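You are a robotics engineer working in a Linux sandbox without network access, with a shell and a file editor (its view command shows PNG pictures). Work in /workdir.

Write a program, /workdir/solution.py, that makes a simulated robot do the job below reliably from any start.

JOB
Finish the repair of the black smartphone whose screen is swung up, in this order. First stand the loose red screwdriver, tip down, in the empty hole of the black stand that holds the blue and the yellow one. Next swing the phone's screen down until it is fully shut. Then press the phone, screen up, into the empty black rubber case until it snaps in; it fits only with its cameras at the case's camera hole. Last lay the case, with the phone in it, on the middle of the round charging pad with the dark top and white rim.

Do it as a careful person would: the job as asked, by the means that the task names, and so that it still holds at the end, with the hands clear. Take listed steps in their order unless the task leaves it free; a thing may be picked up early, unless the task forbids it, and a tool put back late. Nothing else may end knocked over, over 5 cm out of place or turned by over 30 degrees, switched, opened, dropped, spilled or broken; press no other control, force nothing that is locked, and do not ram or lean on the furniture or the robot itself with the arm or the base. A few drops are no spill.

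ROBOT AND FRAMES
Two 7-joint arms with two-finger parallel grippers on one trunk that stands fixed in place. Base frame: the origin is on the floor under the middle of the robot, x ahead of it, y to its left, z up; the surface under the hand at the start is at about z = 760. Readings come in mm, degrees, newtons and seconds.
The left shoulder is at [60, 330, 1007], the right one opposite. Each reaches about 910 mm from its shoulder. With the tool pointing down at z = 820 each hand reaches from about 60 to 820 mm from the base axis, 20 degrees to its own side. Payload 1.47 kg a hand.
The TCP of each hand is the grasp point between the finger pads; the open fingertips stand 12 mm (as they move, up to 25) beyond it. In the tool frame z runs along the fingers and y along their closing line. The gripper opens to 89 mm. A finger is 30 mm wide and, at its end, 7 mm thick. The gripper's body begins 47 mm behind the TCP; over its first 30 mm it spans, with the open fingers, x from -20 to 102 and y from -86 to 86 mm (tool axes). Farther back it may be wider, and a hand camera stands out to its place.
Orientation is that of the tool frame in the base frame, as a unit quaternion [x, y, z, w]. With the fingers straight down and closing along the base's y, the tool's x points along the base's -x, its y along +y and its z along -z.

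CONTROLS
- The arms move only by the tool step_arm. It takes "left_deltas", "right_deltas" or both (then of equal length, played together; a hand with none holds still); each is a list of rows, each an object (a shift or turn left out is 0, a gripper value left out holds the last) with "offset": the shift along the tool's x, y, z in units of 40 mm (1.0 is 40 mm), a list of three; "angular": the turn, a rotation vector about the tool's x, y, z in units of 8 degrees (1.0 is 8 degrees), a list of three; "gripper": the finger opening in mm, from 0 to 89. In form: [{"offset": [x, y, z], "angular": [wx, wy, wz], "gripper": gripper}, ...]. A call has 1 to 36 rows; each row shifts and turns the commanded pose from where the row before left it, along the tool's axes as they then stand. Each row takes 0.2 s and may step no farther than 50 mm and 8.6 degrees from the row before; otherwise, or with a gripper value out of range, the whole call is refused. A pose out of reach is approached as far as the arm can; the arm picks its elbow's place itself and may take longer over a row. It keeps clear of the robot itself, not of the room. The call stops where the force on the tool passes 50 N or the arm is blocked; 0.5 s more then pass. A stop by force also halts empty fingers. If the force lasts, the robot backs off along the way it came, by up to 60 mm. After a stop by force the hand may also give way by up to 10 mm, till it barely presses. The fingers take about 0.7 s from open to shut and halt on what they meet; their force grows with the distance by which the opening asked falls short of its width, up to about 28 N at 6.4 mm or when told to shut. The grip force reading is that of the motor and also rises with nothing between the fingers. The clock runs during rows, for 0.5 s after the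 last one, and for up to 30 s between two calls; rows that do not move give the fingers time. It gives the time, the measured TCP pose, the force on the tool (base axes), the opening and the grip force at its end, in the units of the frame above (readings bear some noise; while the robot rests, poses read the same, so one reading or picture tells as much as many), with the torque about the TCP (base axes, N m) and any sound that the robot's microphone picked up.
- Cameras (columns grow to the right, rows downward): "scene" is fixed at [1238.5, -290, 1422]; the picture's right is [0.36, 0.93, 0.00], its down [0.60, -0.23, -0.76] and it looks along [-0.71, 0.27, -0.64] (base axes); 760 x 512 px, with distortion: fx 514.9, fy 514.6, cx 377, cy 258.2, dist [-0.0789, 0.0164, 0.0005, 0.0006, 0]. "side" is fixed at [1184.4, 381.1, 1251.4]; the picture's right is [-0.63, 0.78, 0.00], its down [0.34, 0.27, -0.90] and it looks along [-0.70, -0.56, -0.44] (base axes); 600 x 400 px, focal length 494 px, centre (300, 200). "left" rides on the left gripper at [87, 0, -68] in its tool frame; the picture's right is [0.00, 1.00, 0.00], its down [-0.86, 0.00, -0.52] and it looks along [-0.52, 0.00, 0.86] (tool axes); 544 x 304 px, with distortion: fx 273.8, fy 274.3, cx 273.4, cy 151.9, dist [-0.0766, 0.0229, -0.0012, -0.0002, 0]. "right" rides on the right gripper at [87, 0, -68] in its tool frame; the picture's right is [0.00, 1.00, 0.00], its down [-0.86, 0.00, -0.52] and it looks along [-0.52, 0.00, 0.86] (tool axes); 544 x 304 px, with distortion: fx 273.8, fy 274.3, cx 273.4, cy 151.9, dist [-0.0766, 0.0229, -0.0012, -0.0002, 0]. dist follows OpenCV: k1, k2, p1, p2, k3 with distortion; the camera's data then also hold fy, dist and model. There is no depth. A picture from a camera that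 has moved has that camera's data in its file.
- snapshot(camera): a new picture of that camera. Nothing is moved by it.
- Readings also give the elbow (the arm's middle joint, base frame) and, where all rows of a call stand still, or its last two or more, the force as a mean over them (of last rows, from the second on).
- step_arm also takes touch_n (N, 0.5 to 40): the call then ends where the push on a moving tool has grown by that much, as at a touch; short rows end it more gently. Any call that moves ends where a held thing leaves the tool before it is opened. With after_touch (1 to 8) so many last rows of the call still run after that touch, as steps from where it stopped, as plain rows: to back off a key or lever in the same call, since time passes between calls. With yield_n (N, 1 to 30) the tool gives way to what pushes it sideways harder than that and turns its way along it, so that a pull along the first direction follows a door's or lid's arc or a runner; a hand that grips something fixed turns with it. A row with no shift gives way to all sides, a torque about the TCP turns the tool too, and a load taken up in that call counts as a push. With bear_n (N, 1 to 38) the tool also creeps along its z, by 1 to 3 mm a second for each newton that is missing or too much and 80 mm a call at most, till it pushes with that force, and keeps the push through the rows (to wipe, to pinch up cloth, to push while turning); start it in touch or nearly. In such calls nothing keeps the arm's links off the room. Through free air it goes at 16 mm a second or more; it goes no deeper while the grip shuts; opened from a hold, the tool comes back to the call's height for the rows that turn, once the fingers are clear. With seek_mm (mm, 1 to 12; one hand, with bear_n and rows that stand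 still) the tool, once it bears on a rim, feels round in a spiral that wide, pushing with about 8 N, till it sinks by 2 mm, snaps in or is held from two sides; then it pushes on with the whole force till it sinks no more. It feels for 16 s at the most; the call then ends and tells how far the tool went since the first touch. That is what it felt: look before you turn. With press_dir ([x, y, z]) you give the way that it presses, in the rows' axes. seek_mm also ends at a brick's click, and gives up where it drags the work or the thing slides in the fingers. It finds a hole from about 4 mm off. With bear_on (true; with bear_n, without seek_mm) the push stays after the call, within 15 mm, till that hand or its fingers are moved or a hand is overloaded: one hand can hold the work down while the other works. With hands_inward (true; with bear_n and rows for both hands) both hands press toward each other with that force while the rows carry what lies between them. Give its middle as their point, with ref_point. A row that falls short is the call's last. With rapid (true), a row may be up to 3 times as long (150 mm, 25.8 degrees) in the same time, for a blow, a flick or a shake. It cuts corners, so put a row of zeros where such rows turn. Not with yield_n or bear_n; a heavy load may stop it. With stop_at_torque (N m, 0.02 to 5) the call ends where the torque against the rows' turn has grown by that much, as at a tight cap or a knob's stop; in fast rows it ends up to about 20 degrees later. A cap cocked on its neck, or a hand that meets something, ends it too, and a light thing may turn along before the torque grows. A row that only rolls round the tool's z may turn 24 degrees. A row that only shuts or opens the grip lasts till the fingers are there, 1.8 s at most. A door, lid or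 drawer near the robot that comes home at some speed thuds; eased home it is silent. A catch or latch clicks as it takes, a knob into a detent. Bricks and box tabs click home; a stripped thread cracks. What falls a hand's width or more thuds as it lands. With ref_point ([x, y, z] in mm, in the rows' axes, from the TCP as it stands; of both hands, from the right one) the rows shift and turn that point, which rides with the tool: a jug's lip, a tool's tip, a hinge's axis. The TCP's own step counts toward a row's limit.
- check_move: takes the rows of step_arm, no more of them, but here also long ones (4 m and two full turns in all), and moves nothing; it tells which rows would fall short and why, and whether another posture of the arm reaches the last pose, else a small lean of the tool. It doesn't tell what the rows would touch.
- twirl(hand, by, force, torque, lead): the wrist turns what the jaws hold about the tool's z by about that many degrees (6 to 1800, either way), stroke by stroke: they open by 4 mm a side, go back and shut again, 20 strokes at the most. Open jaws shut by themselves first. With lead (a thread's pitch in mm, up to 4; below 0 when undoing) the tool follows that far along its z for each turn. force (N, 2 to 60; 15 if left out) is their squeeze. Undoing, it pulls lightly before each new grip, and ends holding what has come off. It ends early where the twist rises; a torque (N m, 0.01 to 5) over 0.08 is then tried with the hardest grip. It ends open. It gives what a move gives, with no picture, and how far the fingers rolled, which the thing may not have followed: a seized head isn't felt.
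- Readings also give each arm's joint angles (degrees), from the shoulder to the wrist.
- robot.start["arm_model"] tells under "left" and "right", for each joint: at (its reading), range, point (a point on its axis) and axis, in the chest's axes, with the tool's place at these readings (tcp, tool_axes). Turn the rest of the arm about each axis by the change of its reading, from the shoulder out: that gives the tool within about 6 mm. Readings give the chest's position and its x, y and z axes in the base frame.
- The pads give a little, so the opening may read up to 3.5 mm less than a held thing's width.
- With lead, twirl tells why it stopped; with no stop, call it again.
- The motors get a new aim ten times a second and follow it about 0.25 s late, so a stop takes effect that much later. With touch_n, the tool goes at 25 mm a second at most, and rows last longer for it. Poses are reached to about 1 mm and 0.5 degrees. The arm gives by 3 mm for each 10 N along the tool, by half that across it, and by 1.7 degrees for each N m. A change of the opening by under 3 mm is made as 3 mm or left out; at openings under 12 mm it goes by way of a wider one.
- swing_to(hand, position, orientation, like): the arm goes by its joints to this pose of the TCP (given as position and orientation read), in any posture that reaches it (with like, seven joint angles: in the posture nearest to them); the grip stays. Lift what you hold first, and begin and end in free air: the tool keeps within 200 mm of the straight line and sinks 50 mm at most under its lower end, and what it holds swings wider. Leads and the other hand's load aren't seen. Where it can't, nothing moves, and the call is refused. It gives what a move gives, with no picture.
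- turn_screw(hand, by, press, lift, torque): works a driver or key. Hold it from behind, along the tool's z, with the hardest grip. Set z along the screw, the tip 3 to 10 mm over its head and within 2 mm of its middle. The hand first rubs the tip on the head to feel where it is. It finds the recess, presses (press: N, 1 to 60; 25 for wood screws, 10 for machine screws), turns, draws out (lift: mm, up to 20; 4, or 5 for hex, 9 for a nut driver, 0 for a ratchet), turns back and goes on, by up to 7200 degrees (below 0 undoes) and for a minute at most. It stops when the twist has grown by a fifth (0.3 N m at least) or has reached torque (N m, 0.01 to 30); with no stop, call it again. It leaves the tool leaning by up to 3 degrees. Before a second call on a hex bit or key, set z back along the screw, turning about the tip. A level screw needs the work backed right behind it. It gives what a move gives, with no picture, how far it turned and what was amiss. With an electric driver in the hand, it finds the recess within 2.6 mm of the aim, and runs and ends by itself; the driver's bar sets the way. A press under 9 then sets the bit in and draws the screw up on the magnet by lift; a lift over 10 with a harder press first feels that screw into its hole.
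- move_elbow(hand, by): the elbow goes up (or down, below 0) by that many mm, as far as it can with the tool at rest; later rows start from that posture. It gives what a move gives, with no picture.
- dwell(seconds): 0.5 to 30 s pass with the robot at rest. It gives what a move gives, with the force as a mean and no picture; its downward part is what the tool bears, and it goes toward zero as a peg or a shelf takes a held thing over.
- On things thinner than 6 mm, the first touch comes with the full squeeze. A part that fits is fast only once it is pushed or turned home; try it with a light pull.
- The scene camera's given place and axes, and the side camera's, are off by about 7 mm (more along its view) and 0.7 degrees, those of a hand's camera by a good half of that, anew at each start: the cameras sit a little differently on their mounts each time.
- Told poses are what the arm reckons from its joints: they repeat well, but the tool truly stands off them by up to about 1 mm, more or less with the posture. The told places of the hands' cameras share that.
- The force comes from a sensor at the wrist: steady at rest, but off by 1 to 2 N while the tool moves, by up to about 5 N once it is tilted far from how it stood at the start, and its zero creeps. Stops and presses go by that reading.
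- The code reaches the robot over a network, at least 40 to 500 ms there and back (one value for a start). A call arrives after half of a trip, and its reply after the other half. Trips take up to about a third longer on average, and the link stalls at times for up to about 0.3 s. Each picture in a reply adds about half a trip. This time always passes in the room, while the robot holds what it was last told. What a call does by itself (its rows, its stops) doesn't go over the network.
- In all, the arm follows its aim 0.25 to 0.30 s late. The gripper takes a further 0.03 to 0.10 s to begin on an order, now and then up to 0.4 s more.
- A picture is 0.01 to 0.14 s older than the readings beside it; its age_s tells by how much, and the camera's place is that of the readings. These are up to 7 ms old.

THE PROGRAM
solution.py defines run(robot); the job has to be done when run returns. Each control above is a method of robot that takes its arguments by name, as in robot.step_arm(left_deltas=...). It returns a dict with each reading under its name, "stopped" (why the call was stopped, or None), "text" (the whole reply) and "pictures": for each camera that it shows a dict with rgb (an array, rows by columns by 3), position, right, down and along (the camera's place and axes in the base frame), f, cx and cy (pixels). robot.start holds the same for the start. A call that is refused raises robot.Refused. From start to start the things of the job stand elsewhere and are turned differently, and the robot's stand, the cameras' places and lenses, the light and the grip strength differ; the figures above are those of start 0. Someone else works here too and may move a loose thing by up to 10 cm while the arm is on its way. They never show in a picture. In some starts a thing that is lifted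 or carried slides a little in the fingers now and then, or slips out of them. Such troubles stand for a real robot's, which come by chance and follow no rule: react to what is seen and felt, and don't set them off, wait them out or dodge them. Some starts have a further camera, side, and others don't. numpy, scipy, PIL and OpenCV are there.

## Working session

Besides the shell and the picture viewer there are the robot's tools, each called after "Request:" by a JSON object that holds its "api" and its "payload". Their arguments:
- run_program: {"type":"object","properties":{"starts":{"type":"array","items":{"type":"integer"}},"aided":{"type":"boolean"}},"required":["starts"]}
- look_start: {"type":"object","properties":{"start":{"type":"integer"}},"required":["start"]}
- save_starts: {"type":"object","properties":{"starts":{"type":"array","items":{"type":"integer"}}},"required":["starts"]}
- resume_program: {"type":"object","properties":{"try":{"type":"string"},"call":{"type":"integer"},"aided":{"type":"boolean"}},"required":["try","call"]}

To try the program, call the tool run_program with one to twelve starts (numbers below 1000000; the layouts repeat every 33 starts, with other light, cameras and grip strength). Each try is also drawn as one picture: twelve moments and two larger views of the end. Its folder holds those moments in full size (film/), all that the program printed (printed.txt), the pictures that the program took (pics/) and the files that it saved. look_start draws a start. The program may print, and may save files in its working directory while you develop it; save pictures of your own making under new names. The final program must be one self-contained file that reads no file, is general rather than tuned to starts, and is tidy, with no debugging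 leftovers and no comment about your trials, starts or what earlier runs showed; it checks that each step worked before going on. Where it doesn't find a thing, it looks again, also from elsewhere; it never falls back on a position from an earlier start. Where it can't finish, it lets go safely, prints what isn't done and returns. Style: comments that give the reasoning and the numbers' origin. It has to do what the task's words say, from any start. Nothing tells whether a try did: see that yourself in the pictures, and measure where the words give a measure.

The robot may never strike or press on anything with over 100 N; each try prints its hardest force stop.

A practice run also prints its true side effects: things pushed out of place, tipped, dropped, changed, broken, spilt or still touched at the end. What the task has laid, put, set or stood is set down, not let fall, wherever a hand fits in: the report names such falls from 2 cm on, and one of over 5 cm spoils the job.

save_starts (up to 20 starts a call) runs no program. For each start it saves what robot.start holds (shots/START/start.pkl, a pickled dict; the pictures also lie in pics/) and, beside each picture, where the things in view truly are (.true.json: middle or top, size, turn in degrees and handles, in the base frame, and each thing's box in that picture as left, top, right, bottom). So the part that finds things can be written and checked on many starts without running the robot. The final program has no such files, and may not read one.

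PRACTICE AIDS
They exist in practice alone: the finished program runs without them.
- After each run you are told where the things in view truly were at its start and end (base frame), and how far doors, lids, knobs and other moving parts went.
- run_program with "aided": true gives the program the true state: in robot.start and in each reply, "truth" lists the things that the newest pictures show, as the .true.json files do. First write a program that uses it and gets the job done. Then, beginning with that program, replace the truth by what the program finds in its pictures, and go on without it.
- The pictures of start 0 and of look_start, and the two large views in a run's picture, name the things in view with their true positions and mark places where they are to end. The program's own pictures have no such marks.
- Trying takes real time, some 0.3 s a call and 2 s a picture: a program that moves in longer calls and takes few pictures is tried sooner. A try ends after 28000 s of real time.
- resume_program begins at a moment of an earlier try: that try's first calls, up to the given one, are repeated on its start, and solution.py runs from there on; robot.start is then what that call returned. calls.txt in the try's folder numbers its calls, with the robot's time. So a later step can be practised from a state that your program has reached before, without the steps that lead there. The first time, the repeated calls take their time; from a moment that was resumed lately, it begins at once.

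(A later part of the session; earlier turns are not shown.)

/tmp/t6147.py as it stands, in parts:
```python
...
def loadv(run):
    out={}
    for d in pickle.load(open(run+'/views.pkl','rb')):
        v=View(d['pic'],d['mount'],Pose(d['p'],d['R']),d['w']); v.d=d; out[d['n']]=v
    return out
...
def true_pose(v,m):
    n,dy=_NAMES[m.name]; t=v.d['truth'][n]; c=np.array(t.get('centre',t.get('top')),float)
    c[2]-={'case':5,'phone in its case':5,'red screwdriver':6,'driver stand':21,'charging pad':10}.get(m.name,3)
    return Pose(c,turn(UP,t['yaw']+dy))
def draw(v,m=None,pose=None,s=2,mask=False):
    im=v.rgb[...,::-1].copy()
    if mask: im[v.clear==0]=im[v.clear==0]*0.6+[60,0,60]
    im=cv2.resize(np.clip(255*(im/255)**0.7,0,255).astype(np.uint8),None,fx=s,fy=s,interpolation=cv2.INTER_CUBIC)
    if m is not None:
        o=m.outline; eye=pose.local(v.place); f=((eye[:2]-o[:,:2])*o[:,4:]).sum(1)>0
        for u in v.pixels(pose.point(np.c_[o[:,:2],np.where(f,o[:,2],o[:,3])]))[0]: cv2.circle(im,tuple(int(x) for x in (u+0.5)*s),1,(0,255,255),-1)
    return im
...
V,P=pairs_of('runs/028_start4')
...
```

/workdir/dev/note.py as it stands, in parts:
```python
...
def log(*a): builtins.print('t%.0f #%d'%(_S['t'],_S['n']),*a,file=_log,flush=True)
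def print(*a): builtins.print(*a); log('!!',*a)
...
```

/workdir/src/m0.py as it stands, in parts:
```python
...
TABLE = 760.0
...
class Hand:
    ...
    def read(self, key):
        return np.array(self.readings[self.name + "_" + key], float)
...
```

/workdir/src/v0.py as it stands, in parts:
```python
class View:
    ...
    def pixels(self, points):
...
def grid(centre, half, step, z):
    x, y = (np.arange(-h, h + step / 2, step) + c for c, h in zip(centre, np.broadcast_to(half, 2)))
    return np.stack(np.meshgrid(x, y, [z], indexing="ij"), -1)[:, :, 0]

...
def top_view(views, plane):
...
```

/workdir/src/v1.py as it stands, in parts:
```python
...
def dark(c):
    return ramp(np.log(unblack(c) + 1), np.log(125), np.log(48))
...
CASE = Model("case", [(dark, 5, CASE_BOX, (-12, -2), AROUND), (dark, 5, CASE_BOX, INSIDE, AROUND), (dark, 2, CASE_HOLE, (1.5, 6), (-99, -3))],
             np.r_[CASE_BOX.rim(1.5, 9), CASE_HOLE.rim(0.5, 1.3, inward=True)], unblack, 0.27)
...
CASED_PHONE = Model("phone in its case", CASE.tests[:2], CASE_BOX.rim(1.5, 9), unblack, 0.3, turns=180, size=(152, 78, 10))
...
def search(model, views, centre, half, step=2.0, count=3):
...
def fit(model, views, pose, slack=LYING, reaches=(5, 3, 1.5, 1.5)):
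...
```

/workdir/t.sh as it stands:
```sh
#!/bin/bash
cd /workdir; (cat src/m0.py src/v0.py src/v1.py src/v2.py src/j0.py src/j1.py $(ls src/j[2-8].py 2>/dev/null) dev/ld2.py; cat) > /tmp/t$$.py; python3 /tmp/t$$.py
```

Request:
{"api": "run_program", "payload": {"starts": [4,5,6,8,9,11,12,14], "aided": true}}

```text
start 4: the program ran to its end; ended at 1163 s after 626 calls; force stops 1, the hardest at 64 N; side effects: phone tipped; phone on the floor; old battery on the floor; picture: runs/031_start4/film.png
truly, at the start (base frame, mm): red precision screwdriver middle [573.0, 205.0, 766.0], turned -135.0 degrees; front driver stand hole top [404.0, -178.0, 764.0], turned -135.0 degrees; phone screen middle [530.0, 52.0, 804.0], turned to 95.0 degrees (shut 0.0, open 115.0); black phone case middle [320.0, -49.0, 765.0], turned -43.0 degrees; charging pad top [605.0, -217.0, 770.0], turned 164.0 degrees; wireless charging pad cord middle [552.0, -253.0, 783.0]; wireless charging pad plug middle [601.0, -346.0, 772.0], turned -135.0 degrees; yellow precision screwdriver middle [447.0, -218.0, 819.0], turned -135.0 degrees; wireless charging pad middle [605.0, -217.0, 765.0], turned 164.0 degrees; blue precision screwdriver middle [428.0, -198.0, 819.0], turned -135.0 degrees; clear zip bag middle [529.0, -163.0, 765.0], its own corners [[481.0, -110.0, 775.0], [458.0, -180.0, 767.0], [576.0, -217.0, 761.0], [599.0, -147.0, 762.0]], 100% lying open; grey earpiece flex middle [561.0, -150.0, 762.0], turned -135.0 degrees; grey loudspeaker middle [509.0, -155.0, 763.0], turned -135.0 degrees; small chip card middle [581.0, -137.0, 762.0], turned -135.0 degrees; black sub board middle [544.0, -133.0, 762.0], turned -135.0 degrees; black driver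 stand middle [424.0, -198.0, 781.0], turned -135.0 degrees
truly, at the end (base frame, mm): red precision screwdriver middle [573.0, 205.0, 766.0], turned -135.0 degrees; front driver stand hole top [404.0, -178.0, 764.0], turned -135.0 degrees; phone screen middle [287.0, 114.0, 24.0], turned to -0.0 degrees (shut 0.0, open 115.0); black phone case middle [318.0, -48.0, 765.0], turned -43.0 degrees; charging pad top [605.0, -217.0, 770.0], turned 164.0 degrees; yellow precision screwdriver middle [447.0, -218.0, 819.0], turned -135.0 degrees; blue precision screwdriver middle [428.0, -198.0, 819.0], turned -135.0 degrees; black driver stand middle [424.0, -198.0, 781.0], turned -135.0 degrees; wireless charging pad plug middle [601.0, -346.0, 772.0], turned -135.0 degrees; wireless charging pad cord middle [552.0, -253.0, 783.0]
truly, parts that move: phone screen turns from 0 (shut) to 115 (open) degrees: 95 at the start, -0 to 95 on the way, -0 at the end; screen connector turns from 0 (shut) to 45 (open) degrees: 0 at the start, 0 to 0 on the way, 0 at the end; battery connector turns from 0 (shut) to 45 (open) degrees: 0 at the start, 0 to 0 on the way, 0 at the end; case side button slides from 0 (shut) to 1 (open) mm: -0 at the start, -0 to -0 on the way, -0 at the end; phone power key slides from 0 (shut) to 1 (open) mm: -0 at the start, -0 to -0 on the way, -0 at the end; left mouse button slides from 0 (shut) to 1 (open) mm: -0 at the start, -0 to -0 on the way, -0 at the end; mouse wheel turns from 0 (shut) to 360 (open) degrees: -0 at the start, -0 to -0 on the way, -0 at the end; right mouse button slides from 0 (shut) to 1 (open) mm: -0 at the start, -0 to -0 on the way, -0 at the end
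Trying to press the phone into its case: the shut phone slipped out of the fingers.
Trying to press the phone into its case: the right arm fell short.
Trying to press the phone into its case: the shut phone is nowhere to be seen.
Trying to press the phone into its case: the shut phone is nowhere to be seen.
Trying to press the phone into its case: the shut phone is nowhere to be seen.
Trying to press the phone into its case: the shut phone is nowhere to be seen.
Trying to press the phone into its case: the shut phone is nowhere to be seen.
Trying to press the phone into its case: the shut phone is nowhere to be seen.
Not done: press the phone into its case; lay the case on the charging pad.

start 5: the program ran to its end; ended at 1109 s after 705 calls; force stops 1, the hardest at 68 N; side effects: none; picture: runs/031_start5/film.png
truly, at the start (base frame, mm): red precision screwdriver middle [573.0, 205.0, 766.0], turned -135.0 degrees; front driver stand hole top [404.0, -178.0, 764.0], turned -135.0 degrees; phone screen middle [530.0, 52.0, 804.0], turned to 95.0 degrees (shut 0.0, open 115.0); black phone case middle [376.0, -11.0, 765.0], turned 120.0 degrees; charging pad top [605.0, -217.0, 770.0], turned -176.0 degrees; blue precision screwdriver middle [428.0, -198.0, 819.0], turned -135.0 degrees; yellow precision screwdriver middle [447.0, -218.0, 819.0], turned -135.0 degrees; black phone battery middle [500.0, 87.0, 763.0], turned -143.0 degrees; black smartphone middle [507.0, 82.0, 763.0], turned -143.0 degrees; battery connector middle [507.0, 59.0, 764.0], turned to 0.0 degrees (shut 0.0, open 45.0); screen connector middle [524.0, 72.0, 764.0], turned to 0.0 degrees (shut 0.0, open 45.0); black driver stand middle [424.0, -198.0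, 781.0], turned -135.0 degrees; black speaker module middle [490.0, -87.0, 772.0], turned 163.0 degrees; grey loudspeaker middle [509.0, -155.0, 763.0], turned -135.0 degrees; red phone battery middle [486.0, -84.0, 768.0], turned -139.0 degrees; opened phone middle [493.0, -92.0, 767.0], turned -139.0 degrees
truly, at the end (base frame, mm): red precision screwdriver middle [573.0, 205.0, 766.0], turned -135.0 degrees; front driver stand hole top [404.0, -178.0, 764.0], turned -135.0 degrees; phone screen middle [377.0, -12.0, 769.0], turned to -0.0 degrees (shut 0.0, open 115.0); black phone case middle [377.0, -12.0, 765.0], turned 121.0 degrees; charging pad top [605.0, -217.0, 770.0], turned -176.0 degrees; yellow precision screwdriver middle [447.0, -218.0, 819.0], turned -135.0 degrees; blue precision screwdriver middle [428.0, -198.0, 819.0], turned -135.0 degrees; tiny power chip middle [543.0, 543.0, 763.0], turned -81.0 degrees; square processor chip middle [569.0, 534.0, 763.0], turned -127.0 degrees; wireless charging pad cord middle [545.0, -263.0, 784.0]; black driver stand middle [424.0, -198.0, 781.0], turned -135.0 degrees; black memory chip middle [570.0, 564.0, 763.0], turned -104.0 degrees; wireless charging pad plug middle [601.0, -346.0, 772.0], turned -135.0 degrees; salmon soldering mat middle [546.0, 620.0, 761.0], turned -135.0 degrees; blue repaired board middle [608.0, 594.0, 764.0], turned -123.0 degrees
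truly, parts that move: phone screen turns from 0 (shut) to 115 (open) degrees: 95 at the start, -0 to 95 on the way, -0 at the end; battery connector turns from 0 (shut) to 45 (open) degrees: 0 at the start, 0 to 0 on the way, 0 at the end; screen connector turns from 0 (shut) to 45 (open) degrees: 0 at the start, 0 to 0 on the way, 0 at the end; case side button slides from 0 (shut) to 1 (open) mm: -0 at the start, -0 to -0 on the way, -0 at the end; phone power key slides from 0 (shut) to 1 (open) mm: -0 at the start, -0 to 0.2 on the way, 0.2 at the end; alcohol pump dish slides from 0 (shut) to 6 (open) mm: -0 at the start, -0 to -0 on the way, -0 at the end; fifth organiser lid turns from 0 (shut) to 120 (open) degrees: -0 at the start, -0 to -0 on the way, -0 at the end; fourth organiser lid turns from 0 (shut) to 120 (open) degrees: -0 at the start, -0 to -0 on the way, -0 at the end
Trying to press the phone into its case: the shut phone slipped out of the fingers.
Trying to press the phone into its case: the left arm was stopped in row 1 (left hand): the force on the tool passed its limit at 68 N (the readings are from after the stop); the commanded pose is now the measured one.
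Trying to lay the case on the charging pad: the phone in its case is nowhere to be seen.
Trying to lay the case on the charging pad: the phone in its case is nowhere to be seen.
Trying to lay the case on the charging pad: the phone in its case is nowhere to be seen.
Trying to lay the case on the charging pad: the phone in its case is nowhere to be seen.
Trying to lay the case on the charging pad: the phone in its case is nowhere to be seen.
Trying to lay the case on the charging pad: the phone in its case is nowhere to be seen.
Trying to lay the case on the charging pad: the phone in its case is nowhere to be seen.
Trying to lay the case on the charging pad: the phone in its case is nowhere to be seen.
Not done: lay the case on the charging pad.

start 6: the program ran to its end; ended at 1011 s after 526 calls; force stops 1, the hardest at 62 N; side effects: none; picture: runs/031_start6/film.png
truly, at the start (base frame, mm): red precision screwdriver middle [643.0, 205.0, 766.0], turned -135.0 degrees; front driver stand hole top [475.0, -178.0, 764.0], turned -135.0 degrees; phone screen middle [600.0, 52.0, 804.0], turned to 95.0 degrees (shut 0.0, open 115.0); black phone case middle [414.0, 7.0, 765.0], turned -132.0 degrees; charging pad top [753.0, -414.0, 770.0], turned 126.0 degrees; yellow precision screwdriver middle [518.0, -218.0, 819.0], turned -135.0 degrees; blue precision screwdriver middle [498.0, -198.0, 819.0], turned -135.0 degrees; black driver stand middle [495.0, -198.0, 781.0], turned -135.0 degrees; grey loudspeaker middle [579.0, -155.0, 763.0], turned -135.0 degrees; clear zip bag middle [600.0, -163.0, 765.0], its own corners [[552.0, -109.0, 774.0], [529.0, -179.0, 768.0], [647.0, -217.0, 761.0], [670.0, -147.0, 762.0]], 100%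 lying open; black sub board middle [614.0, -133.0, 762.0], turned -135.0 degrees; black speaker module middle [560.0, -87.0, 772.0], turned 163.0 degrees; opened phone middle [564.0, -92.0, 767.0], turned -139.0 degrees; grey earpiece flex middle [632.0, -150.0, 762.0], turned -135.0 degrees; red phone battery middle [557.0, -84.0, 768.0], turned -139.0 degrees; flat screen pouch middle [564.0, -91.0, 762.0], turned -134.0 degrees
truly, at the end (base frame, mm): red precision screwdriver middle [643.0, 205.0, 766.0], turned -135.0 degrees; front driver stand hole top [475.0, -178.0, 764.0], turned -135.0 degrees; phone screen middle [489.0, 101.0, 775.0], turned to -0.0 degrees (shut 0.0, open 115.0); black phone case middle [428.0, 30.0, 765.0], turned -132.0 degrees; charging pad top [753.0, -414.0, 770.0], turned 126.0 degrees; yellow precision screwdriver middle [518.0, -218.0, 819.0], turned -135.0 degrees; blue precision screwdriver middle [498.0, -198.0, 819.0], turned -135.0 degrees; black driver stand middle [495.0, -198.0, 781.0], turned -135.0 degrees; square processor chip middle [640.0, 534.0, 763.0], turned -127.0 degrees
truly, parts that move: phone screen turns from 0 (shut) to 115 (open) degrees: 95 at the start, -0 to 95 on the way, -0 at the end; case side button slides from 0 (shut) to 1 (open) mm: -0 at the start, -0 to -0 on the way, -0 at the end; screen connector turns from 0 (shut) to 45 (open) degrees: 0 at the start, 0 to 0 on the way, 0 at the end; battery connector turns from 0 (shut) to 45 (open) degrees: 0 at the start, 0 to 0 on the way, 0 at the end; phone power key slides from 0 (shut) to 1 (open) mm: -0 at the start, -0 to -0 on the way, -0 at the end; left mouse button slides from 0 (shut) to 1 (open) mm: -0 at the start, -0 to -0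 on the way, -0 at the end; mouse wheel turns from 0 (shut) to 360 (open) degrees: -0 at the start, -0 to -0 on the way, -0 at the end; right mouse button slides from 0 (shut) to 1 (open) mm: -0 at the start, -0 to -0 on the way, -0 at the end
Trying to press the phone into its case: the shut phone slipped out of the fingers.
Trying to press the phone into its case: the right arm was stopped in row 1 (right hand): the force on the tool passed its limit at 62 N (the readings are from after the stop); the commanded pose is now the measured one.
Trying to press the phone into its case: the left arm fell short.
Trying to press the phone into its case: the left arm fell short.
Trying to press the phone into its case: the shut phone is nowhere to be seen.
Trying to press the phone into its case: the shut phone is nowhere to be seen.
Trying to press the phone into its case: the shut phone is nowhere to be seen.
Trying to press the phone into its case: the shut phone is nowhere to be seen.
Not done: press the phone into its case; lay the case on the charging pad.

start 8: the program ran to its end; ended at 259 s after 163 calls; force stops 0; side effects: none; picture: runs/031_start8/film.png
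truly, at the start (base frame, mm): red precision screwdriver middle [608.0, 240.0, 766.0], turned -135.0 degrees; front driver stand hole top [440.0, -143.0, 764.0], turned -135.0 degrees; phone screen middle [565.0, 87.0, 804.0], turned to 95.0 degrees (shut 0.0, open 115.0); black phone case middle [357.0, -28.0, 765.0], turned 175.0 degrees; charging pad top [643.0, -176.0, 770.0], turned -121.0 degrees; blue precision screwdriver middle [463.0, -163.0, 819.0], turned -135.0 degrees; yellow precision screwdriver middle [483.0, -182.0, 819.0], turned -135.0 degrees; black driver stand middle [460.0, -163.0, 781.0], turned -135.0 degrees; case side button middle [381.0, -69.0, 765.0], slid to -0.0 (shut 0.0, open 1.0); black phone battery middle [535.0, 122.0, 763.0], turned -143.0 degrees; black smartphone middle [542.0, 118.0, 763.0], turned -143.0 degrees; black speaker module middle [525.0, -51.0, 772.0], turned 163.0 degrees; battery connector middle [543.0, 94.0, 764.0], turned to 0.0 degrees (shut 0.0, open 45.0); red phone battery middle [521.0, -49.0, 768.0], turned -139.0 degrees; screen connector middle [560.0, 108.0, 764.0], turned to 0.0 degrees (shut 0.0, open 45.0); opened phone middle [528.0, -57.0, 767.0], turned -139.0 degrees
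truly, at the end (base frame, mm): red precision screwdriver middle [608.0, 240.0, 766.0], turned -135.0 degrees; front driver stand hole top [440.0, -143.0, 764.0], turned -135.0 degrees; phone screen middle [641.0, -177.0, 778.0], turned to -0.0 degrees (shut 0.0, open 115.0); black phone case middle [641.0, -176.0, 775.0], turned 180.0 degrees; charging pad top [643.0, -176.0, 770.0], turned -121.0 degrees; yellow precision screwdriver middle [483.0, -182.0, 819.0], turned -135.0 degrees; blue precision screwdriver middle [463.0, -163.0, 819.0], turned -135.0 degrees; black driver stand middle [460.0, -163.0, 781.0], turned -135.0 degrees; wireless charging pad plug middle [636.0, -311.0, 772.0], turned -135.0 degrees
truly, parts that move: phone screen turns from 0 (shut) to 115 (open) degrees: 95 at the start, -0 to 95 on the way, -0 at the end; case side button slides from 0 (shut) to 1 (open) mm: -0 at the start, -0 to -0 on the way, -0 at the end; battery connector turns from 0 (shut) to 45 (open) degrees: 0 at the start, 0 to 0 on the way, 0 at the end; screen connector turns from 0 (shut) to 45 (open) degrees: 0 at the start, 0 to 0 on the way, 0 at the end; phone power key slides from 0 (shut) to 1 (open) mm: -0 at the start, -0 to -0 on the way, -0 at the end; alcohol pump dish slides from 0 (shut) to 6 (open) mm: -0 at the start, -0 to -0 on the way, -0 at the end; fifth organiser lid turns from 0 (shut) to 120 (open) degrees: -0 at the start, -0 to -0 on the way, -0 at the end; fourth organiser lid turns from 0 (shut) to 120 (open) degrees: -0 at the start, -0 to -0 on the way, -0 at the end
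Trying to press the phone into its case: the shut phone slipped out of the fingers.
Trying to lay the case on the charging pad: the phone in its case slipped out of the fingers.

start 9: the program ran to its end; ended at 401 s after 264 calls; force stops 0; side effects: none; picture: runs/031_start9/film.png
truly, at the start (base frame, mm): red precision screwdriver middle [608.0, 241.0, 766.0], turned -135.0 degrees; front driver stand hole top [440.0, -143.0, 764.0], turned -135.0 degrees; phone screen middle [565.0, 88.0, 804.0], turned to 95.0 degrees (shut 0.0, open 115.0); black phone case middle [400.0, 25.0, 765.0], turned 133.0 degrees; charging pad top [642.0, -178.0, 770.0], turned -118.0 degrees; blue precision screwdriver middle [463.0, -163.0, 819.0], turned -135.0 degrees; yellow precision screwdriver middle [483.0, -182.0, 819.0], turned -135.0 degrees; black driver stand middle [460.0, -163.0, 781.0], turned -135.0 degrees; black speaker module middle [525.0, -51.0, 772.0], turned 163.0 degrees; red phone battery middle [521.0, -49.0, 768.0], turned -139.0 degrees; grey loudspeaker middle [544.0, -120.0, 763.0], turned -135.0 degrees; opened phone middle [528.0, -56.0, 767.0], turned -139.0 degrees; flat screen pouch middle [529.0, -56.0, 762.0], turned -134.0 degrees; case side button middle [390.0, -22.0, 765.0], slid to -0.0 (shut 0.0, open 1.0); black phone battery middle [535.0, 122.0, 763.0], turned -143.0 degrees; clear zip bag middle [564.0, -127.0, 765.0], its own corners [[516.0, -74.0, 775.0], [494.0, -144.0, 768.0], [612.0, -180.0, 761.0], [634.0, -110.0, 763.0]], 100% lying open
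truly, at the end (base frame, mm): red precision screwdriver middle [608.0, 241.0, 766.0], turned -135.0 degrees; front driver stand hole top [440.0, -143.0, 764.0], turned -135.0 degrees; phone screen middle [641.0, -181.0, 778.0], turned to -0.0 degrees (shut 0.0, open 115.0); black phone case middle [641.0, -181.0, 775.0], turned 174.0 degrees; charging pad top [642.0, -178.0, 770.0], turned -117.0 degrees; yellow precision screwdriver middle [483.0, -182.0, 819.0], turned -135.0 degrees; blue precision screwdriver middle [463.0, -163.0, 819.0], turned -135.0 degrees; black driver stand middle [460.0, -163.0, 781.0], turned -135.0 degrees; wireless charging pad plug middle [636.0, -311.0, 772.0], turned -135.0 degrees
truly, parts that move: phone screen turns from 0 (shut) to 115 (open) degrees: 95 at the start, -0 to 95 on the way, -0 at the end; case side button slides from 0 (shut) to 1 (open) mm: -0 at the start, -0 to -0 on the way, -0 at the end; battery connector turns from 0 (shut) to 45 (open) degrees: 0 at the start, 0 to 0 on the way, 0 at the end; screen connector turns from 0 (shut) to 45 (open) degrees: 0 at the start, 0 to 0 on the way, 0 at the end; phone power key slides from 0 (shut) to 1 (open) mm: -0 at the start, -0 to -0 on the way, -0 at the end; alcohol pump dish slides from 0 (shut) to 6 (open) mm: -0 at the start, -0 to -0 on the way, -0 at the end; fifth organiser lid turns from 0 (shut) to 120 (open) degrees: -0 at the start, -0 to -0 on the way, -0 at the end; fourth organiser lid turns from 0 (shut) to 120 (open) degrees: -0 at the start, -0 to -0 on the way, -0 at the end
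Trying to press the phone into its case: the shut phone slipped out of the fingers.
Trying to lay the case on the charging pad: the phone in its case slipped out of the fingers.
Trying to lay the case on the charging pad: the phone in its case slipped out of the fingers.
Trying to lay the case on the charging pad: the phone in its case slipped out of the fingers.
Trying to lay the case on the charging pad: the phone in its case slipped out of the fingers.

start 11: the program ran to its end; ended at 346 s after 247 calls; force stops 0; side effects: none; picture: runs/031_start11/film.png
truly, at the start (base frame, mm): red precision screwdriver middle [608.0, 240.0, 766.0], turned -135.0 degrees; front driver stand hole top [440.0, -143.0, 764.0], turned -135.0 degrees; phone screen middle [565.0, 87.0, 804.0], turned to 95.0 degrees (shut 0.0, open 115.0); black phone case middle [394.0, 35.0, 765.0], turned -144.0 degrees; charging pad top [640.0, -182.0, 770.0], turned -171.0 degrees; blue precision screwdriver middle [463.0, -163.0, 819.0], turned -135.0 degrees; yellow precision screwdriver middle [483.0, -182.0, 819.0], turned -135.0 degrees; black driver stand middle [460.0, -163.0, 781.0], turned -135.0 degrees; black speaker module middle [525.0, -51.0, 772.0], turned 163.0 degrees; red phone battery middle [521.0, -49.0, 768.0], turned -139.0 degrees; grey loudspeaker middle [544.0, -120.0, 763.0], turned -135.0 degrees; opened phone middle [528.0, -57.0, 767.0], turned -139.0 degrees; flat screen pouch middle [529.0, -56.0, 762.0], turned -134.0 degrees; clear zip bag middle [564.0, -128.0, 765.0], its own corners [[517.0, -74.0, 774.0], [494.0, -144.0, 768.0], [611.0, -182.0, 761.0], [634.0, -111.0, 762.0]], 100% lying open; black sub board middle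 [579.0, -98.0, 762.0], turned -135.0 degrees; wireless charging pad cord middle [579.0, -231.0, 785.0]
truly, at the end (base frame, mm): red precision screwdriver middle [608.0, 240.0, 766.0], turned -135.0 degrees; front driver stand hole top [440.0, -143.0, 764.0], turned -135.0 degrees; phone screen middle [480.0, -11.0, 776.0], turned to -0.0 degrees (shut 0.0, open 115.0); black phone case middle [481.0, -11.0, 772.0], turned -164.0 degrees; charging pad top [640.0, -182.0, 770.0], turned -171.0 degrees; yellow precision screwdriver middle [483.0, -182.0, 819.0], turned -135.0 degrees; blue precision screwdriver middle [463.0, -163.0, 819.0], turned -135.0 degrees; wireless charging pad cord middle [579.0, -231.0, 785.0]; black driver stand middle [460.0, -163.0, 781.0], turned -135.0 degrees; wireless charging pad plug middle [636.0, -311.0, 772.0], turned -135.0 degrees
truly, parts that move: phone screen turns from 0 (shut) to 115 (open) degrees: 95 at the start, -0 to 95 on the way, -0 at the end; battery connector turns from 0 (shut) to 45 (open) degrees: 0 at the start, 0 to 0 on the way, 0 at the end; screen connector turns from 0 (shut) to 45 (open) degrees: 0 at the start, 0 to 0 on the way, 0 at the end; case side button slides from 0 (shut) to 1 (open) mm: -0 at the start, -0 to -0 on the way, -0 at the end; phone power key slides from 0 (shut) to 1 (open) mm: -0 at the start, -0 to -0 on the way, -0 at the end; alcohol pump dish slides from 0 (shut) to 6 (open) mm: -0 at the start, -0 to -0 on the way, -0 at the end; fifth organiser lid turns from 0 (shut) to 120 (open) degrees: -0 at the start, -0 to -0 on the way, -0 at the end; fourth organiser lid turns from 0 (shut) to 120 (open) degrees: -0 at the start, -0 to -0 on the way, -0 at the end
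Trying to press the phone into its case: the shut phone slipped out of the fingers.
Trying to lay the case on the charging pad: the phone in its case slipped out of the fingers.
Trying to lay the case on the charging pad: the fingers met something beside the phone in its case.
Trying to lay the case on the charging pad: the fingers met something beside the phone in its case.
Trying to lay the case on the charging pad: the fingers met something beside the phone in its case.
Trying to lay the case on the charging pad: the fingers met something beside the phone in its case.
Trying to lay the case on the charging pad: the fingers met something beside the phone in its case.
Trying to lay the case on the charging pad: the fingers met something beside the phone in its case.
Trying to lay the case on the charging pad: the fingers met something beside the phone in its case.
Not done: lay the case on the charging pad.

start 12: the program ran to its end; ended at 321 s after 196 calls; force stops 0; side effects: none; picture: runs/031_start12/film.png
truly, at the start (base frame, mm): red precision screwdriver middle [608.0, 241.0, 766.0], turned -135.0 degrees; front driver stand hole top [440.0, -143.0, 764.0], turned -135.0 degrees; phone screen middle [565.0, 88.0, 804.0], turned to 95.0 degrees (shut 0.0, open 115.0); black phone case middle [417.0, 28.0, 765.0], turned 138.0 degrees; charging pad top [640.0, -183.0, 770.0], turned 149.0 degrees; blue precision screwdriver middle [463.0, -163.0, 819.0], turned -135.0 degrees; yellow precision screwdriver middle [483.0, -182.0, 819.0], turned -135.0 degrees; black driver stand middle [460.0, -163.0, 781.0], turned -135.0 degrees; grey loudspeaker middle [544.0, -120.0, 763.0], turned -135.0 degrees; wireless charging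 pad cord middle [595.0, -213.0, 782.0]; clear zip bag middle [563.0, -130.0, 765.0], its own corners [[515.0, -77.0, 774.0], [493.0, -147.0, 767.0], [611.0, -183.0, 761.0], [633.0, -112.0, 762.0]], 100% lying open; black speaker module middle [525.0, -51.0, 772.0], turned 163.0 degrees; opened phone middle [528.0, -56.0, 767.0], turned -139.0 degrees; red phone battery middle [521.0, -49.0, 768.0], turned -139.0 degrees; case side button middle [412.0, -19.0, 765.0], slid to -0.0 (shut 0.0, open 1.0); flat screen pouch middle [529.0, -56.0, 762.0], turned -134.0 degrees
truly, at the end (base frame, mm): red precision screwdriver middle [608.0, 241.0, 766.0], turned -135.0 degrees; front driver stand hole top [440.0, -143.0, 764.0], turned -135.0 degrees; phone screen middle [643.0, -184.0, 778.0], turned to -0.0 degrees (shut 0.0, open 115.0); black phone case middle [643.0, -184.0, 775.0], turned 84.0 degrees; charging pad top [640.0, -183.0, 770.0], turned 149.0 degrees; yellow precision screwdriver middle [483.0, -182.0, 819.0], turned -135.0 degrees; blue precision screwdriver middle [463.0, -163.0, 819.0], turned -135.0 degrees; black driver stand middle [460.0, -163.0, 781.0], turned -135.0 degrees; wireless charging pad plug middle [636.0, -311.0, 772.0], turned -135.0 degrees
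truly, parts that move: phone screen turns from 0 (shut) to 115 (open) degrees: 95 at the start, -0 to 95 on the way, -0 at the end; case side button slides from 0 (shut) to 1 (open) mm: -0 at the start, -0 to -0 on the way, -0 at the end; battery connector turns from 0 (shut) to 45 (open) degrees: 0 at the start, 0 to 0 on the way, 0 at the end; screen connector turns from 0 (shut) to 45 (open) degrees: 0 at the start, 0 to 0 on the way, 0 at the end; phone power key slides from 0 (shut) to 1 (open) mm: -0 at the start, -0 to -0 on the way, -0 at the end; alcohol pump dish slides from 0 (shut) to 6 (open) mm: -0 at the start, -0 to -0 on the way, -0 at the end; fifth organiser lid turns from 0 (shut) to 120 (open) degrees: -0 at the start, -0 to -0 on the way, -0 at the end; fourth organiser lid turns from 0 (shut) to 120 (open) degrees: -0 at the start, -0 to -0 on the way, -0 at the end
Trying to press the phone into its case: the shut phone slipped out of the fingers.
Trying to lay the case on the charging pad: the phone in its case slipped out of the fingers.

start 14: the program ran to its end; ended at 449 s after 277 calls; force stops 1, the hardest at 50 N; side effects: none; picture: runs/031_start14/film.png
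truly, at the start (base frame, mm): red precision screwdriver middle [608.0, 241.0, 766.0], turned -135.0 degrees; front driver stand hole top [440.0, -143.0, 764.0], turned -135.0 degrees; phone screen middle [565.0, 88.0, 804.0], turned to 95.0 degrees (shut 0.0, open 115.0); black phone case middle [356.0, -23.0, 765.0], turned -6.0 degrees; charging pad top [640.0, -182.0, 770.0], turned 14.0 degrees; blue precision screwdriver middle [463.0, -163.0, 819.0], turned -135.0 degrees; yellow precision screwdriver middle [483.0, -182.0, 819.0], turned -135.0 degrees; black driver stand middle [460.0, -163.0, 781.0], turned -135.0 degrees; grey loudspeaker middle [544.0, -120.0, 763.0], turned -135.0 degrees; black speaker module middle [525.0, -51.0, 772.0], turned 163.0 degrees; red phone battery middle [521.0, -49.0, 768.0], turned -139.0 degrees; opened phone middle [528.0, -56.0, 767.0], turned -139.0 degrees; clear zip bag middle [565.0, -126.0, 765.0], its own corners [[519.0, -72.0, 774.0], [495.0, -141.0, 769.0], [611.0, -181.0, 761.0], [635.0, -112.0, 762.0]], 100% lying open; flat screen pouch middle [529.0, -56.0, 762.0], turned -134.0 degrees; black sub board middle [579.0, -98.0, 762.0], turned -135.0 degrees; grey earpiece flex middle [596.0, -115.0, 762.0], turned -135.0 degrees
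truly, at the end (base frame, mm): red precision screwdriver middle [608.0, 241.0, 766.0], turned -135.0 degrees; front driver stand hole top [440.0, -143.0, 764.0], turned -135.0 degrees; phone screen middle [633.0, -176.0, 779.0], turned to -0.0 degrees (shut 0.0, open 115.0); black phone case middle [633.0, -176.0, 775.0], turned 60.0 degrees; charging pad top [640.0, -183.0, 770.0], turned 13.0 degrees; yellow precision screwdriver middle [483.0, -182.0, 819.0], turned -135.0 degrees; blue precision screwdriver middle [463.0, -163.0, 819.0], turned -135.0 degrees; black driver stand middle [460.0, -163.0, 781.0], turned -135.0 degrees; wireless charging pad plug middle [636.0, -311.0, 772.0], turned -135.0 degrees
truly, parts that move: phone screen turns from 0 (shut) to 115 (open) degrees: 95 at the start, -0 to 95 on the way, -0 at the end; screen connector turns from 0 (shut) to 45 (open) degrees: 0 at the start, 0 to 0 on the way, 0 at the end; battery connector turns from 0 (shut) to 45 (open) degrees: 0 at the start, 0 to 0 on the way, 0 at the end; case side button slides from 0 (shut) to 1 (open) mm: -0 at the start, -0 to -0 on the way, -0 at the end; phone power key slides from 0 (shut) to 1 (open) mm: -0 at the start, -0 to -0 on the way, -0 at the end; alcohol pump dish slides from 0 (shut) to 6 (open) mm: -0 at the start, -0 to -0 on the way, -0 at the end; fifth organiser lid turns from 0 (shut) to 120 (open) degrees: -0 at the start, -0 to -0 on the way, -0 at the end
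Trying to press the phone into its case: the shut phone slipped out of the fingers.
Trying to press the phone into its case: the right arm was stopped in row 1 (right hand): the force on the tool passed its limit at 50 N (the readings are from after the stop); the commanded pose is now the measured one.
Trying to press the phone into its case: the right arm fell short.
Trying to lay the case on the charging pad: the phone in its case slipped out of the fingers.
```

```bash
cd /workdir; cat > lg2.sh <<'EOF'
#!/bin/bash
# log from the first match of $2 on
sed -n "/$2/,\$p" runs/$1/log.txt | grep -v -E "guess|posture|sockets|heard|screen touch" | sed -E 's/  +/ /g; s/\[ /[/g; s/ \]/]/g; s/ (shut phone|phone in its case|red screwdriver) \[/ [/' | cut -c1-${W:-140} | head -${N:-40}
EOF
chmod +x lg2.sh; N=32 ./lg2.sh 031_start4 DROP; echo; N=34 ./lg2.sh 031_start5 DROP
```

```text
t132 #66 DROP shut phone 35.369471900497025 [12.3 33.2 24.5]
t135 #68 !! Trying to press the phone into its case: the shut phone slipped out of the fingers.
t146 #75 recognise case [372.1 -163.8 760.] yaw -45.7 ERR [52.1 -114.8 -2.] 177.3 tilt 0/-0 2 0.27 0.35
t154 #79 recognise [231.2 16.9 760.] yaw 50.3 ERR [-99.8 31.9 -10.] -85.7 tilt 0/0 2 0.32 0.15
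t154 #79 choose right -13.08
t163 #85 top [320.4 -49.1 760.] yaw 137.1 ERR [-10.6 -34.1 -10.] 1.1 tilt 0/-0 0 19.44 ['click']
t175 #92 top [320.4 -49.1 760.] yaw 137.1 ERR [16.4 -54.1 -10.] 6.1 tilt 0/-0 40 19.44 ['click']
t180 #94 top [320.4 -49.1 760.] yaw 137.1 ERR [16.4 -54.1 -10.] 6.1 tilt 0/-0 -40 4.04 ['click']
t188 #99 nudge 15.4 0.0
t192 #101 STOP stopped in row 1 (right hand): the force on the tool passed its limit at 64 N (the readings are from
t192 #101 !! Trying to press the phone into its case: the right arm fell short.
t194 #102 STOP stopped in row 3 (right hand): the held thing left the tool; the commanded pose is now the measured 
t203 #108 recognise case [423.2 -155.3 760.] yaw -138.5 ERR [105.2 -107.3 -2.] 84.5 tilt 0/-0 2 0.27 0.32
t211 #112 recognise [232. 16.4 760.] yaw 49.4 ERR [-67. 16.4 -10.] -81.6 tilt 0/0 2 0.35 0.19
t211 #112 choose right -13.08
t222 #118 top [320.4 -49.1 760.] yaw 137.1 ERR [21.4 -49.1 -10.] 6.1 tilt 0/-0 0 19.04 ['click']
t233 #123 STOP stopped in row 1 (right hand): the held thing left the tool; the commanded pose is now the measured 
t236 #125 top [320.4 -49.1 760.] yaw 137.1 ERR [45.4 -70.1 -10.] 10.1 tilt 0/-0 40 19.24 ['click']
t240 #127 top [320.4 -49.1 760.] yaw 137.1 ERR [45.4 -70.1 -10.] 10.1 tilt 0/-0 -40 4.84 ['click', 'thud, click']
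t248 #132 nudge 14.4 0.0
t260 #138 top [320.4 -49.1 760.] yaw 137.1 ERR [45.4 -70.1 -10.] 10.1 tilt 0/-0 0 5.34 ['click', 'thud, click']
t269 #144 recognise [216.8 53.1 760.] yaw 179.7 ERR [-58.2 32.1 -10.] 52.7 tilt 0/-0 2 0.31 0.12
t276 #148 recognise [215.6 4.1 760.] yaw 49.1 ERR [-59.4 -16.9 -10.] -77.9 tilt 0/0 2 0.29 0.1
t320 #171 recognise [571.2 -224.4 760.] yaw 10.7 ERR [296.2 -245.4 -10.] 63.7 tilt 0/0 2 0.39 0.29
t326 #175 recognise [570.6 -225.3 760.] yaw 11.8 ERR [295.6 -246.3 -10.] 64.8 tilt 0/0 2 0.34 0.31
t336 #180 recognise [394.3 377.1 760.] yaw 145.4 ERR [119.3 356.1 -10.] 18.4 tilt 0/-0 2 0.36 0.21
t376 #202 recognise [570.4 -220.9 760.] yaw 4.9 ERR [295.4 -241.9 -10.] 57.9 tilt 0/0 2 0.41 0.27
t383 #206 recognise [571.1 -222.5 760.] yaw 5.5 ERR [296.1 -243.5 -10.] 58.5 tilt 0/0 2 0.35 0.23
t383 #206 !! Trying to press the phone into its case: the shut phone is nowhere to be seen.
t390 #210 recognise case [318.8 -48.4 760.] yaw 136.9 ERR [0.8 -0.4 -2.] -0.1 tilt 0/-0 2 0.4 0.9
t398 #214 recognise [229.6 17.6 760.] yaw 49.2 ERR [-45.4 -3.4 -10.] -77.8 tilt 0/0 2 0.31 0.13
t398 #214 choose right -13.09

t108 #61 DROP shut phone 59.16951874416756 [53.1 18.3 24.7]
t110 #63 !! Trying to press the phone into its case: the shut phone slipped out of the fingers.
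t121 #70 recognise case [377. -12.5 760.] yaw -59.5 ERR [1. -1.5 -2.] 0.5 tilt 0/-0 2 0.52 0.71
t133 #76 recognise [440.4 2.4 760.] yaw -45.3 ERR [10.4 -5.6 -8.] -1.3 tilt 7/0 2 0.51 0.58
t133 #76 choose left 2.58
t138 #81 close_in [439.1 0.1 760.] yaw -44.9 ERR [9.1 -7.9 -8.] -0.9 tilt 7/0 0.62
t139 #83 close_in [438.8 0.6 760.] yaw -45.0 ERR [8.8 -7.4 -8.] -1.0 tilt 7/0 0.67
t140 #85 close_in [439.6 1.2 760.] yaw -45.0 ERR [9.6 -6.8 -8.] -1.0 tilt 7/0 0.6
t144 #88 watch [441.2 2.5 760.] yaw -44.6 ERR [10.2 -7.5 -8.] -0.6 tilt 7/0 0.41 [0.2 2.1 0.]
t148 #93 peek case [376.1 -10.5 760.] yaw -59.5 ERR [0.1 0.5 -2.] 0.5 tilt 0/0 1.0 [-2.2 0.2 0.] -0.02
t148 #94 watch [346.6 -38.7 789.6] yaw -60.2 ERR [0.6 -4.7 -6.4] -0.2 tilt 10/-0 0.58 [-7. -3.3 -0.]
t155 #100 rise [375.7 -10.3 768.6] yaw -59.4 ERR [0.7 -4.3 -6.4] -0.4 tilt 10/-0 [-0.4 0.1 8.6]
t162 #105 top [376.1 -10.5 760.] yaw -59.5 ERR [2.1 -4.5 -6.] -0.5 tilt 4/0 0 15.33 ['click', 'click', 'click']
t170 #110 STOP stopped in row 1 (left hand): the force on the tool passed its limit at 68 N (the readings are from 
t170 #110 !! Trying to press the phone into its case: the left arm was stopped in row 1 (left hand): the force on the tool passed its limit 
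t181 #116 recognise case [262. 52.7 760.] yaw 157.5 ERR [-115. 64.7 -2.] -143.5 tilt 0/-0 2 0.27 0.16
t187 #120 recognise [256.9 23.1 760.] yaw -132.1 ERR [-118.1 30.1 -6.] -73.1 tilt 4/-0 2 0.28 0.27
t187 #120 choose right -12.75
t198 #126 top [376.1 -10.5 760.] yaw -59.5 ERR [1.1 -3.5 -6.] -0.5 tilt 4/0 0 15.13 ['click', 'click', 'click']
t207 #131 STOP stopped in row 1 (right hand): the held thing left the tool; the commanded pose is now the measured 
t211 #133 top [376.1 -10.5 760.] yaw -59.5 ERR [0.1 -4.5 -6.] 0.5 tilt 4/0 40 12.63 ['click', 'click', 'click']
t214 #135 top [376.1 -10.5 760.] yaw -59.5 ERR [0.1 -4.5 -6.] 0.5 tilt 4/0 -40 17.43 ['click', 'click', 'click']
t221 #140 nudge -4.8 71.8
t230 #146 top [376.1 -10.5 760.] yaw -59.5 ERR [-0.9 1.5 -2.] -0.5 tilt 0/0 0 10.13 ['click', 'click', 'click', 'snap']
t230 #146 pressed [376.1 -10.5 760.] yaw -59.5 ERR [-0.9 1.5 -2.] -0.5 tilt 0/0 10.13 ['click', 'click', 'click', 'snap'] [0.2 -0.1 0.5]
t242 #153 recognise charging pad [605.1 -218.3 760.] yaw 0.0 ERR [0.1 -1.3 -7.] 0.0 tilt None/-0 2 0.69 1.0
t266 #163 recognise [270.5 37.5 760.] yaw -135.6 ERR [-106.5 49.5 -2.] -76.6 tilt 0/-0 2 0.31 0.27
t272 #167 recognise [258.4 27.1 760.] yaw -135.3 ERR [-118.6 39.1 -2.] -76.3 tilt 0/-0 2 0.31 0.48
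t306 #190 refused swing_to left [770.4 178.8 955.] it found no way there; nothing moved
t306 #191 refused swing_to left [792.9 152.9 955.] it found no way there; nothing moved
t306 #192 refused swing_to left [779. 249.2 955.] it found no way there; nothing moved
t311 #194 recognise [765.8 170.8 760.] yaw 47.8 ERR [388.8 182.8 -2.] -73.2 tilt 0/0 2 0.36 0.6
t321 #198 recognise [371.3 348.6 760.] yaw 146.7 ERR [-5.7 360.6 -2.] 25.7 tilt 0/0 2 0.17 0.2
t348 #219 refused swing_to left [769.8 178.7 955.] it found no way there; nothing moved
```

```bash
cd /workdir && for s in 6 8 9 11 12 14; do grep -A12 "DROP shut" runs/031_start$s/log.txt | grep -E "DROP|recognise|felt|top" | sed -E 's/  +/ /g; s/\[ /[/g; s/ \]/]/g' | cut -c1-130 | head -5; echo; done; ./t.sh <<'EOF'
import re
rows=[]
for s in (4,5,6,14):
    r=f'runs/031_start{s}'; V=loadv(r)
    n0=int(re.search(r'#(\d+) DROP shut',open(r+'/log.txt').read())[1])
    ns=[n for n in sorted(V) if n>n0][:2]
    ims=[]
    for n in ns:
        v=V[n]; c=v.pixels(true_pose(v,CASE).p)[0].round().astype(int); im=draw(v,s=3)
        im=cv2.copyMakeBorder(im,300,300,300,300,cv2.BORDER_CONSTANT); x,y=c*3+300
        ims.append(cv2.resize(im[y-280:y+280,x-280:x+280],None,fx=0.75,fy=0.75,interpolation=cv2.INTER_AREA))
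    rows.append(np.vstack(ims))
cv2.imwrite('v/a.png',np.hstack(rows))
EOF
```

```text
t130 #63 DROP shut phone 26.710526137130028 [24.2 -3.7 25.3]
t145 #72 recognise case [425.8 28.2 760.] yaw -164.5 ERR [11.8 21.2 -2.] 147.5 tilt 0/-0 2 0.35 0.17
t153 #76 recognise shut phone [437.6 3.8 769.3] yaw 47.0 ERR [-0.6 -1.1 -0.7] 0.0 tilt 0/1 2 0.29 0.96
t184 #91 felt shut phone [436.6 4.9 770.3] yaw 47.4 ERR [-1.6 -0. 0.3] 0.4 tilt 0/1 tilt 3.45 seen 769.18 3.98

t140 #85 DROP shut phone 5.263084417610411 [-0. 0.8 15.6]
t154 #94 recognise case [393.1 -31.3 760.] yaw -5.4 ERR [36.1 -3.3 -2.] -0.4 tilt 0/0 2 0.37 0.46
t161 #98 recognise shut phone [423. -145.1 760.] yaw -45.0 ERR [65. -117.1 -2.] -39.0 tilt 0/0 2 0.37 0.6
t169 #104 top shut phone [354.6 -26.7 760.] yaw -5.5 ERR [-2.4 1.3 -2.] 0.5 tilt 0/0 0 9.93 ['click', 'snap']
t180 #111 recognise charging pad [643.7 -175.4 760.] yaw 0.0 ERR [0.7 0.6 -7.] 0.0 tilt None/-0 2 0.69 1.0

t103 #61 DROP shut phone 37.26136352251815 [33.3 9.1 25.8]
t116 #70 recognise case [400.6 23.5 760.] yaw -47.7 ERR [0.6 -1.5 -2.] 0.3 tilt 0/0 2 0.68 0.69
t123 #74 recognise shut phone [435.1 32.5 767.2] yaw -47.2 ERR [-0.1 -1.6 -2.8] -0.2 tilt 0/2 2 0.38 0.86
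t143 #88 felt shut phone [433.1 33.1 770.6] yaw -47.7 ERR [-2. -0.9 0.6] -0.7 tilt 0/0 tilt 0.92 seen 767.12 3.72

t97 #59 DROP shut phone 53.776342286102974 [52. -3.2 25.1]
t109 #68 recognise case [477.4 52.6 760.] yaw 35.7 ERR [83.4 17.6 -2.] -0.3 tilt 0/-0 2 0.33 0.47
t116 #72 recognise shut phone [446.4 31.8 769.8] yaw 35.0 ERR [-0.7 0.9 -0.2] 0.0 tilt 0/0 2 0.54 0.96
t135 #86 felt shut phone [446. 31.3 770.7] yaw 35.1 ERR [-1. 0.3 0.7] 0.1 tilt 0/0 tilt 0.45 seen 769.78 2.46

t106 #59 DROP shut phone 57.00944029247004 [47.2 25.6 24.7]
t120 #68 recognise case [417.9 26.3 760.] yaw -42.5 ERR [0.9 -1.7 -2.] -0.5 tilt 0/0 2 0.56 0.75
t126 #72 recognise shut phone [466.3 51.5 767.1] yaw -31.9 ERR [0.6 -3.4 -0.9] 1.1 tilt 10/-3 2 0.42 0.91
t150 #86 felt shut phone [465.5 52.6 768.9] yaw -32.2 ERR [-0.2 -2. 0.8] 0.8 tilt 10/-2 tilt 9.97 seen 767.16 5.86

t112 #65 DROP shut phone 27.553205997676937 [15.7 19.7 24.4]
t127 #74 recognise case [318.9 -13.9 760.] yaw -90.2 ERR [-37.1 9.1 -2.] 95.8 tilt 0/0 2 0.34 0.21
t134 #78 recognise shut phone [253.2 44.3 760.] yaw -160.4 ERR [-118.8 48.3 -10.] 25.6 tilt 0/0 2 0.28 0.2
t145 #84 top shut phone [355.6 -22.4 760.] yaw 174.2 ERR [-16.4 -18.4 -10.] 0.2 tilt 0/-0 0 19.04 ['click']
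t155 #89 STOP stopped in row 2 (right hand): the held thing left the tool; the commanded pose is now the measured 
```

View /workdir/v/a.png

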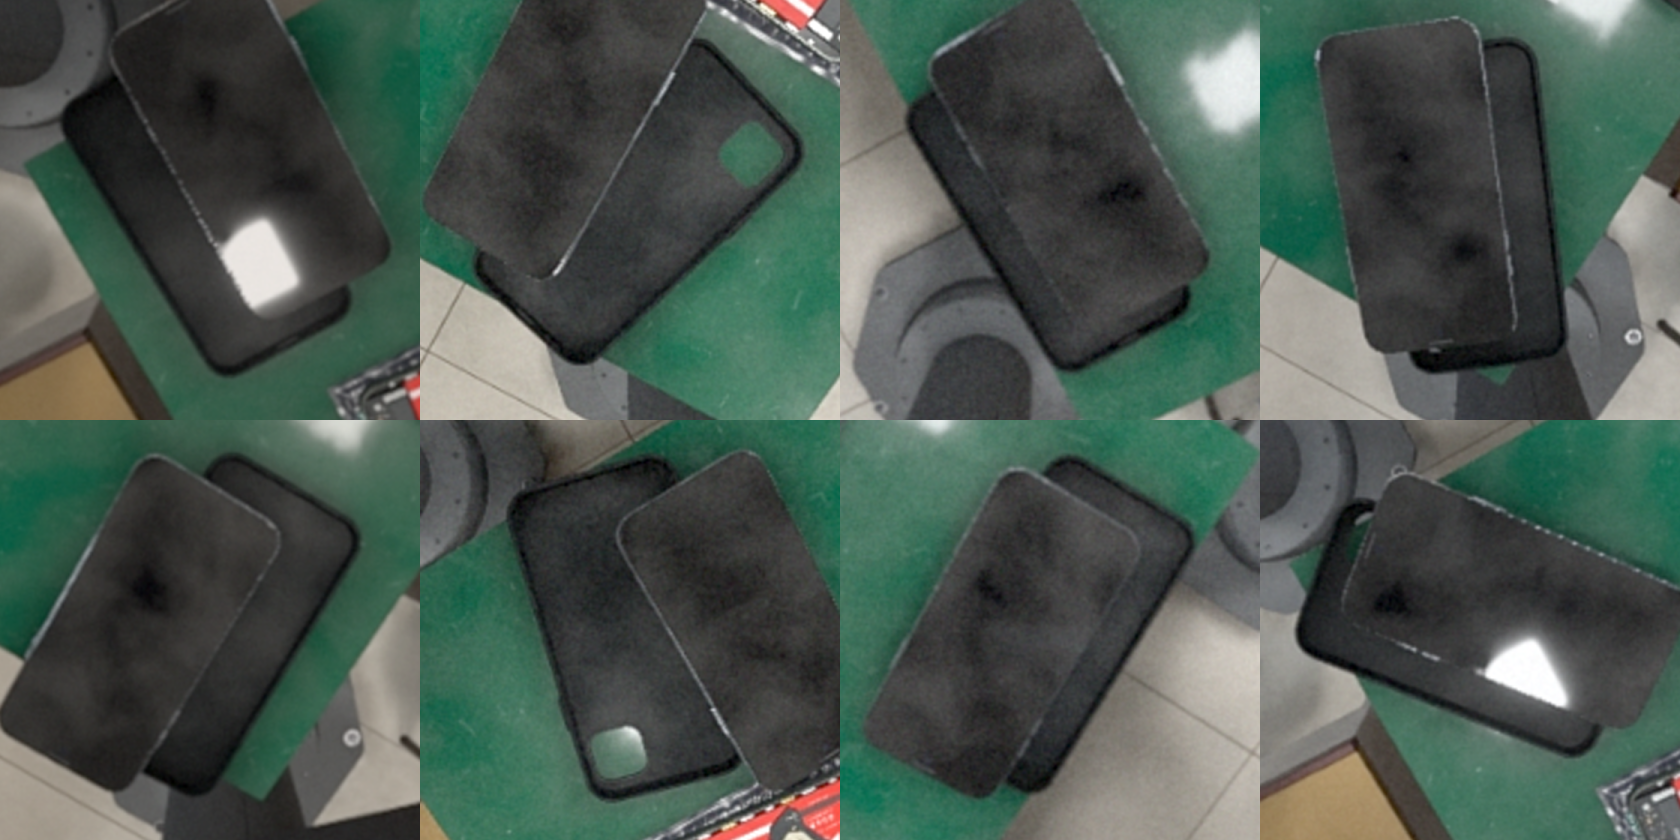

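```bash
cd /workdir && ./t.sh <<'EOF'
V=loadv('runs/031_start5'); ns=[n for n in sorted(V) if 157<n<=167]; print(ns)
vs=[V[n] for n in ns[-4:]]
t=true_pose(vs[-1],CASED_PHONE)
a=np.vstack([np.hstack([draw(v,s=1) for v in vs[:2]]),np.hstack([draw(v,s=1) for v in vs[2:]])])
tops=[]
for pair in (vs[:2],vs[2:]):
    top,seen=top_view(pair,grid(t.p,150,1.0,TABLE+5)); tops+=[top[...,::-1].astype(np.uint8),np.repeat((dark(top)*255).astype(np.uint8)[...,None],3,2)]
    print(top[140:160,140:160].mean((0,1)), search(CASED_PHONE,pair,t.p,10,count=1)[0][0], fit(CASED_PHONE,pair,t)[1])
b=np.hstack(tops); b=cv2.resize(b,(a.shape[1],b.shape[0]*a.shape[1]//b.shape[1]))
cv2.imwrite('v/a.png',np.vstack([a,b]))
EOF
```

```text
[159, 161, 163, 165, 167]
[ 65.6 117.8 127.4] 0.031382039189338684 0.9647435897435898
[ 70.4 124.5 134.2] 0.04407714307308197 0.967948717948718
```

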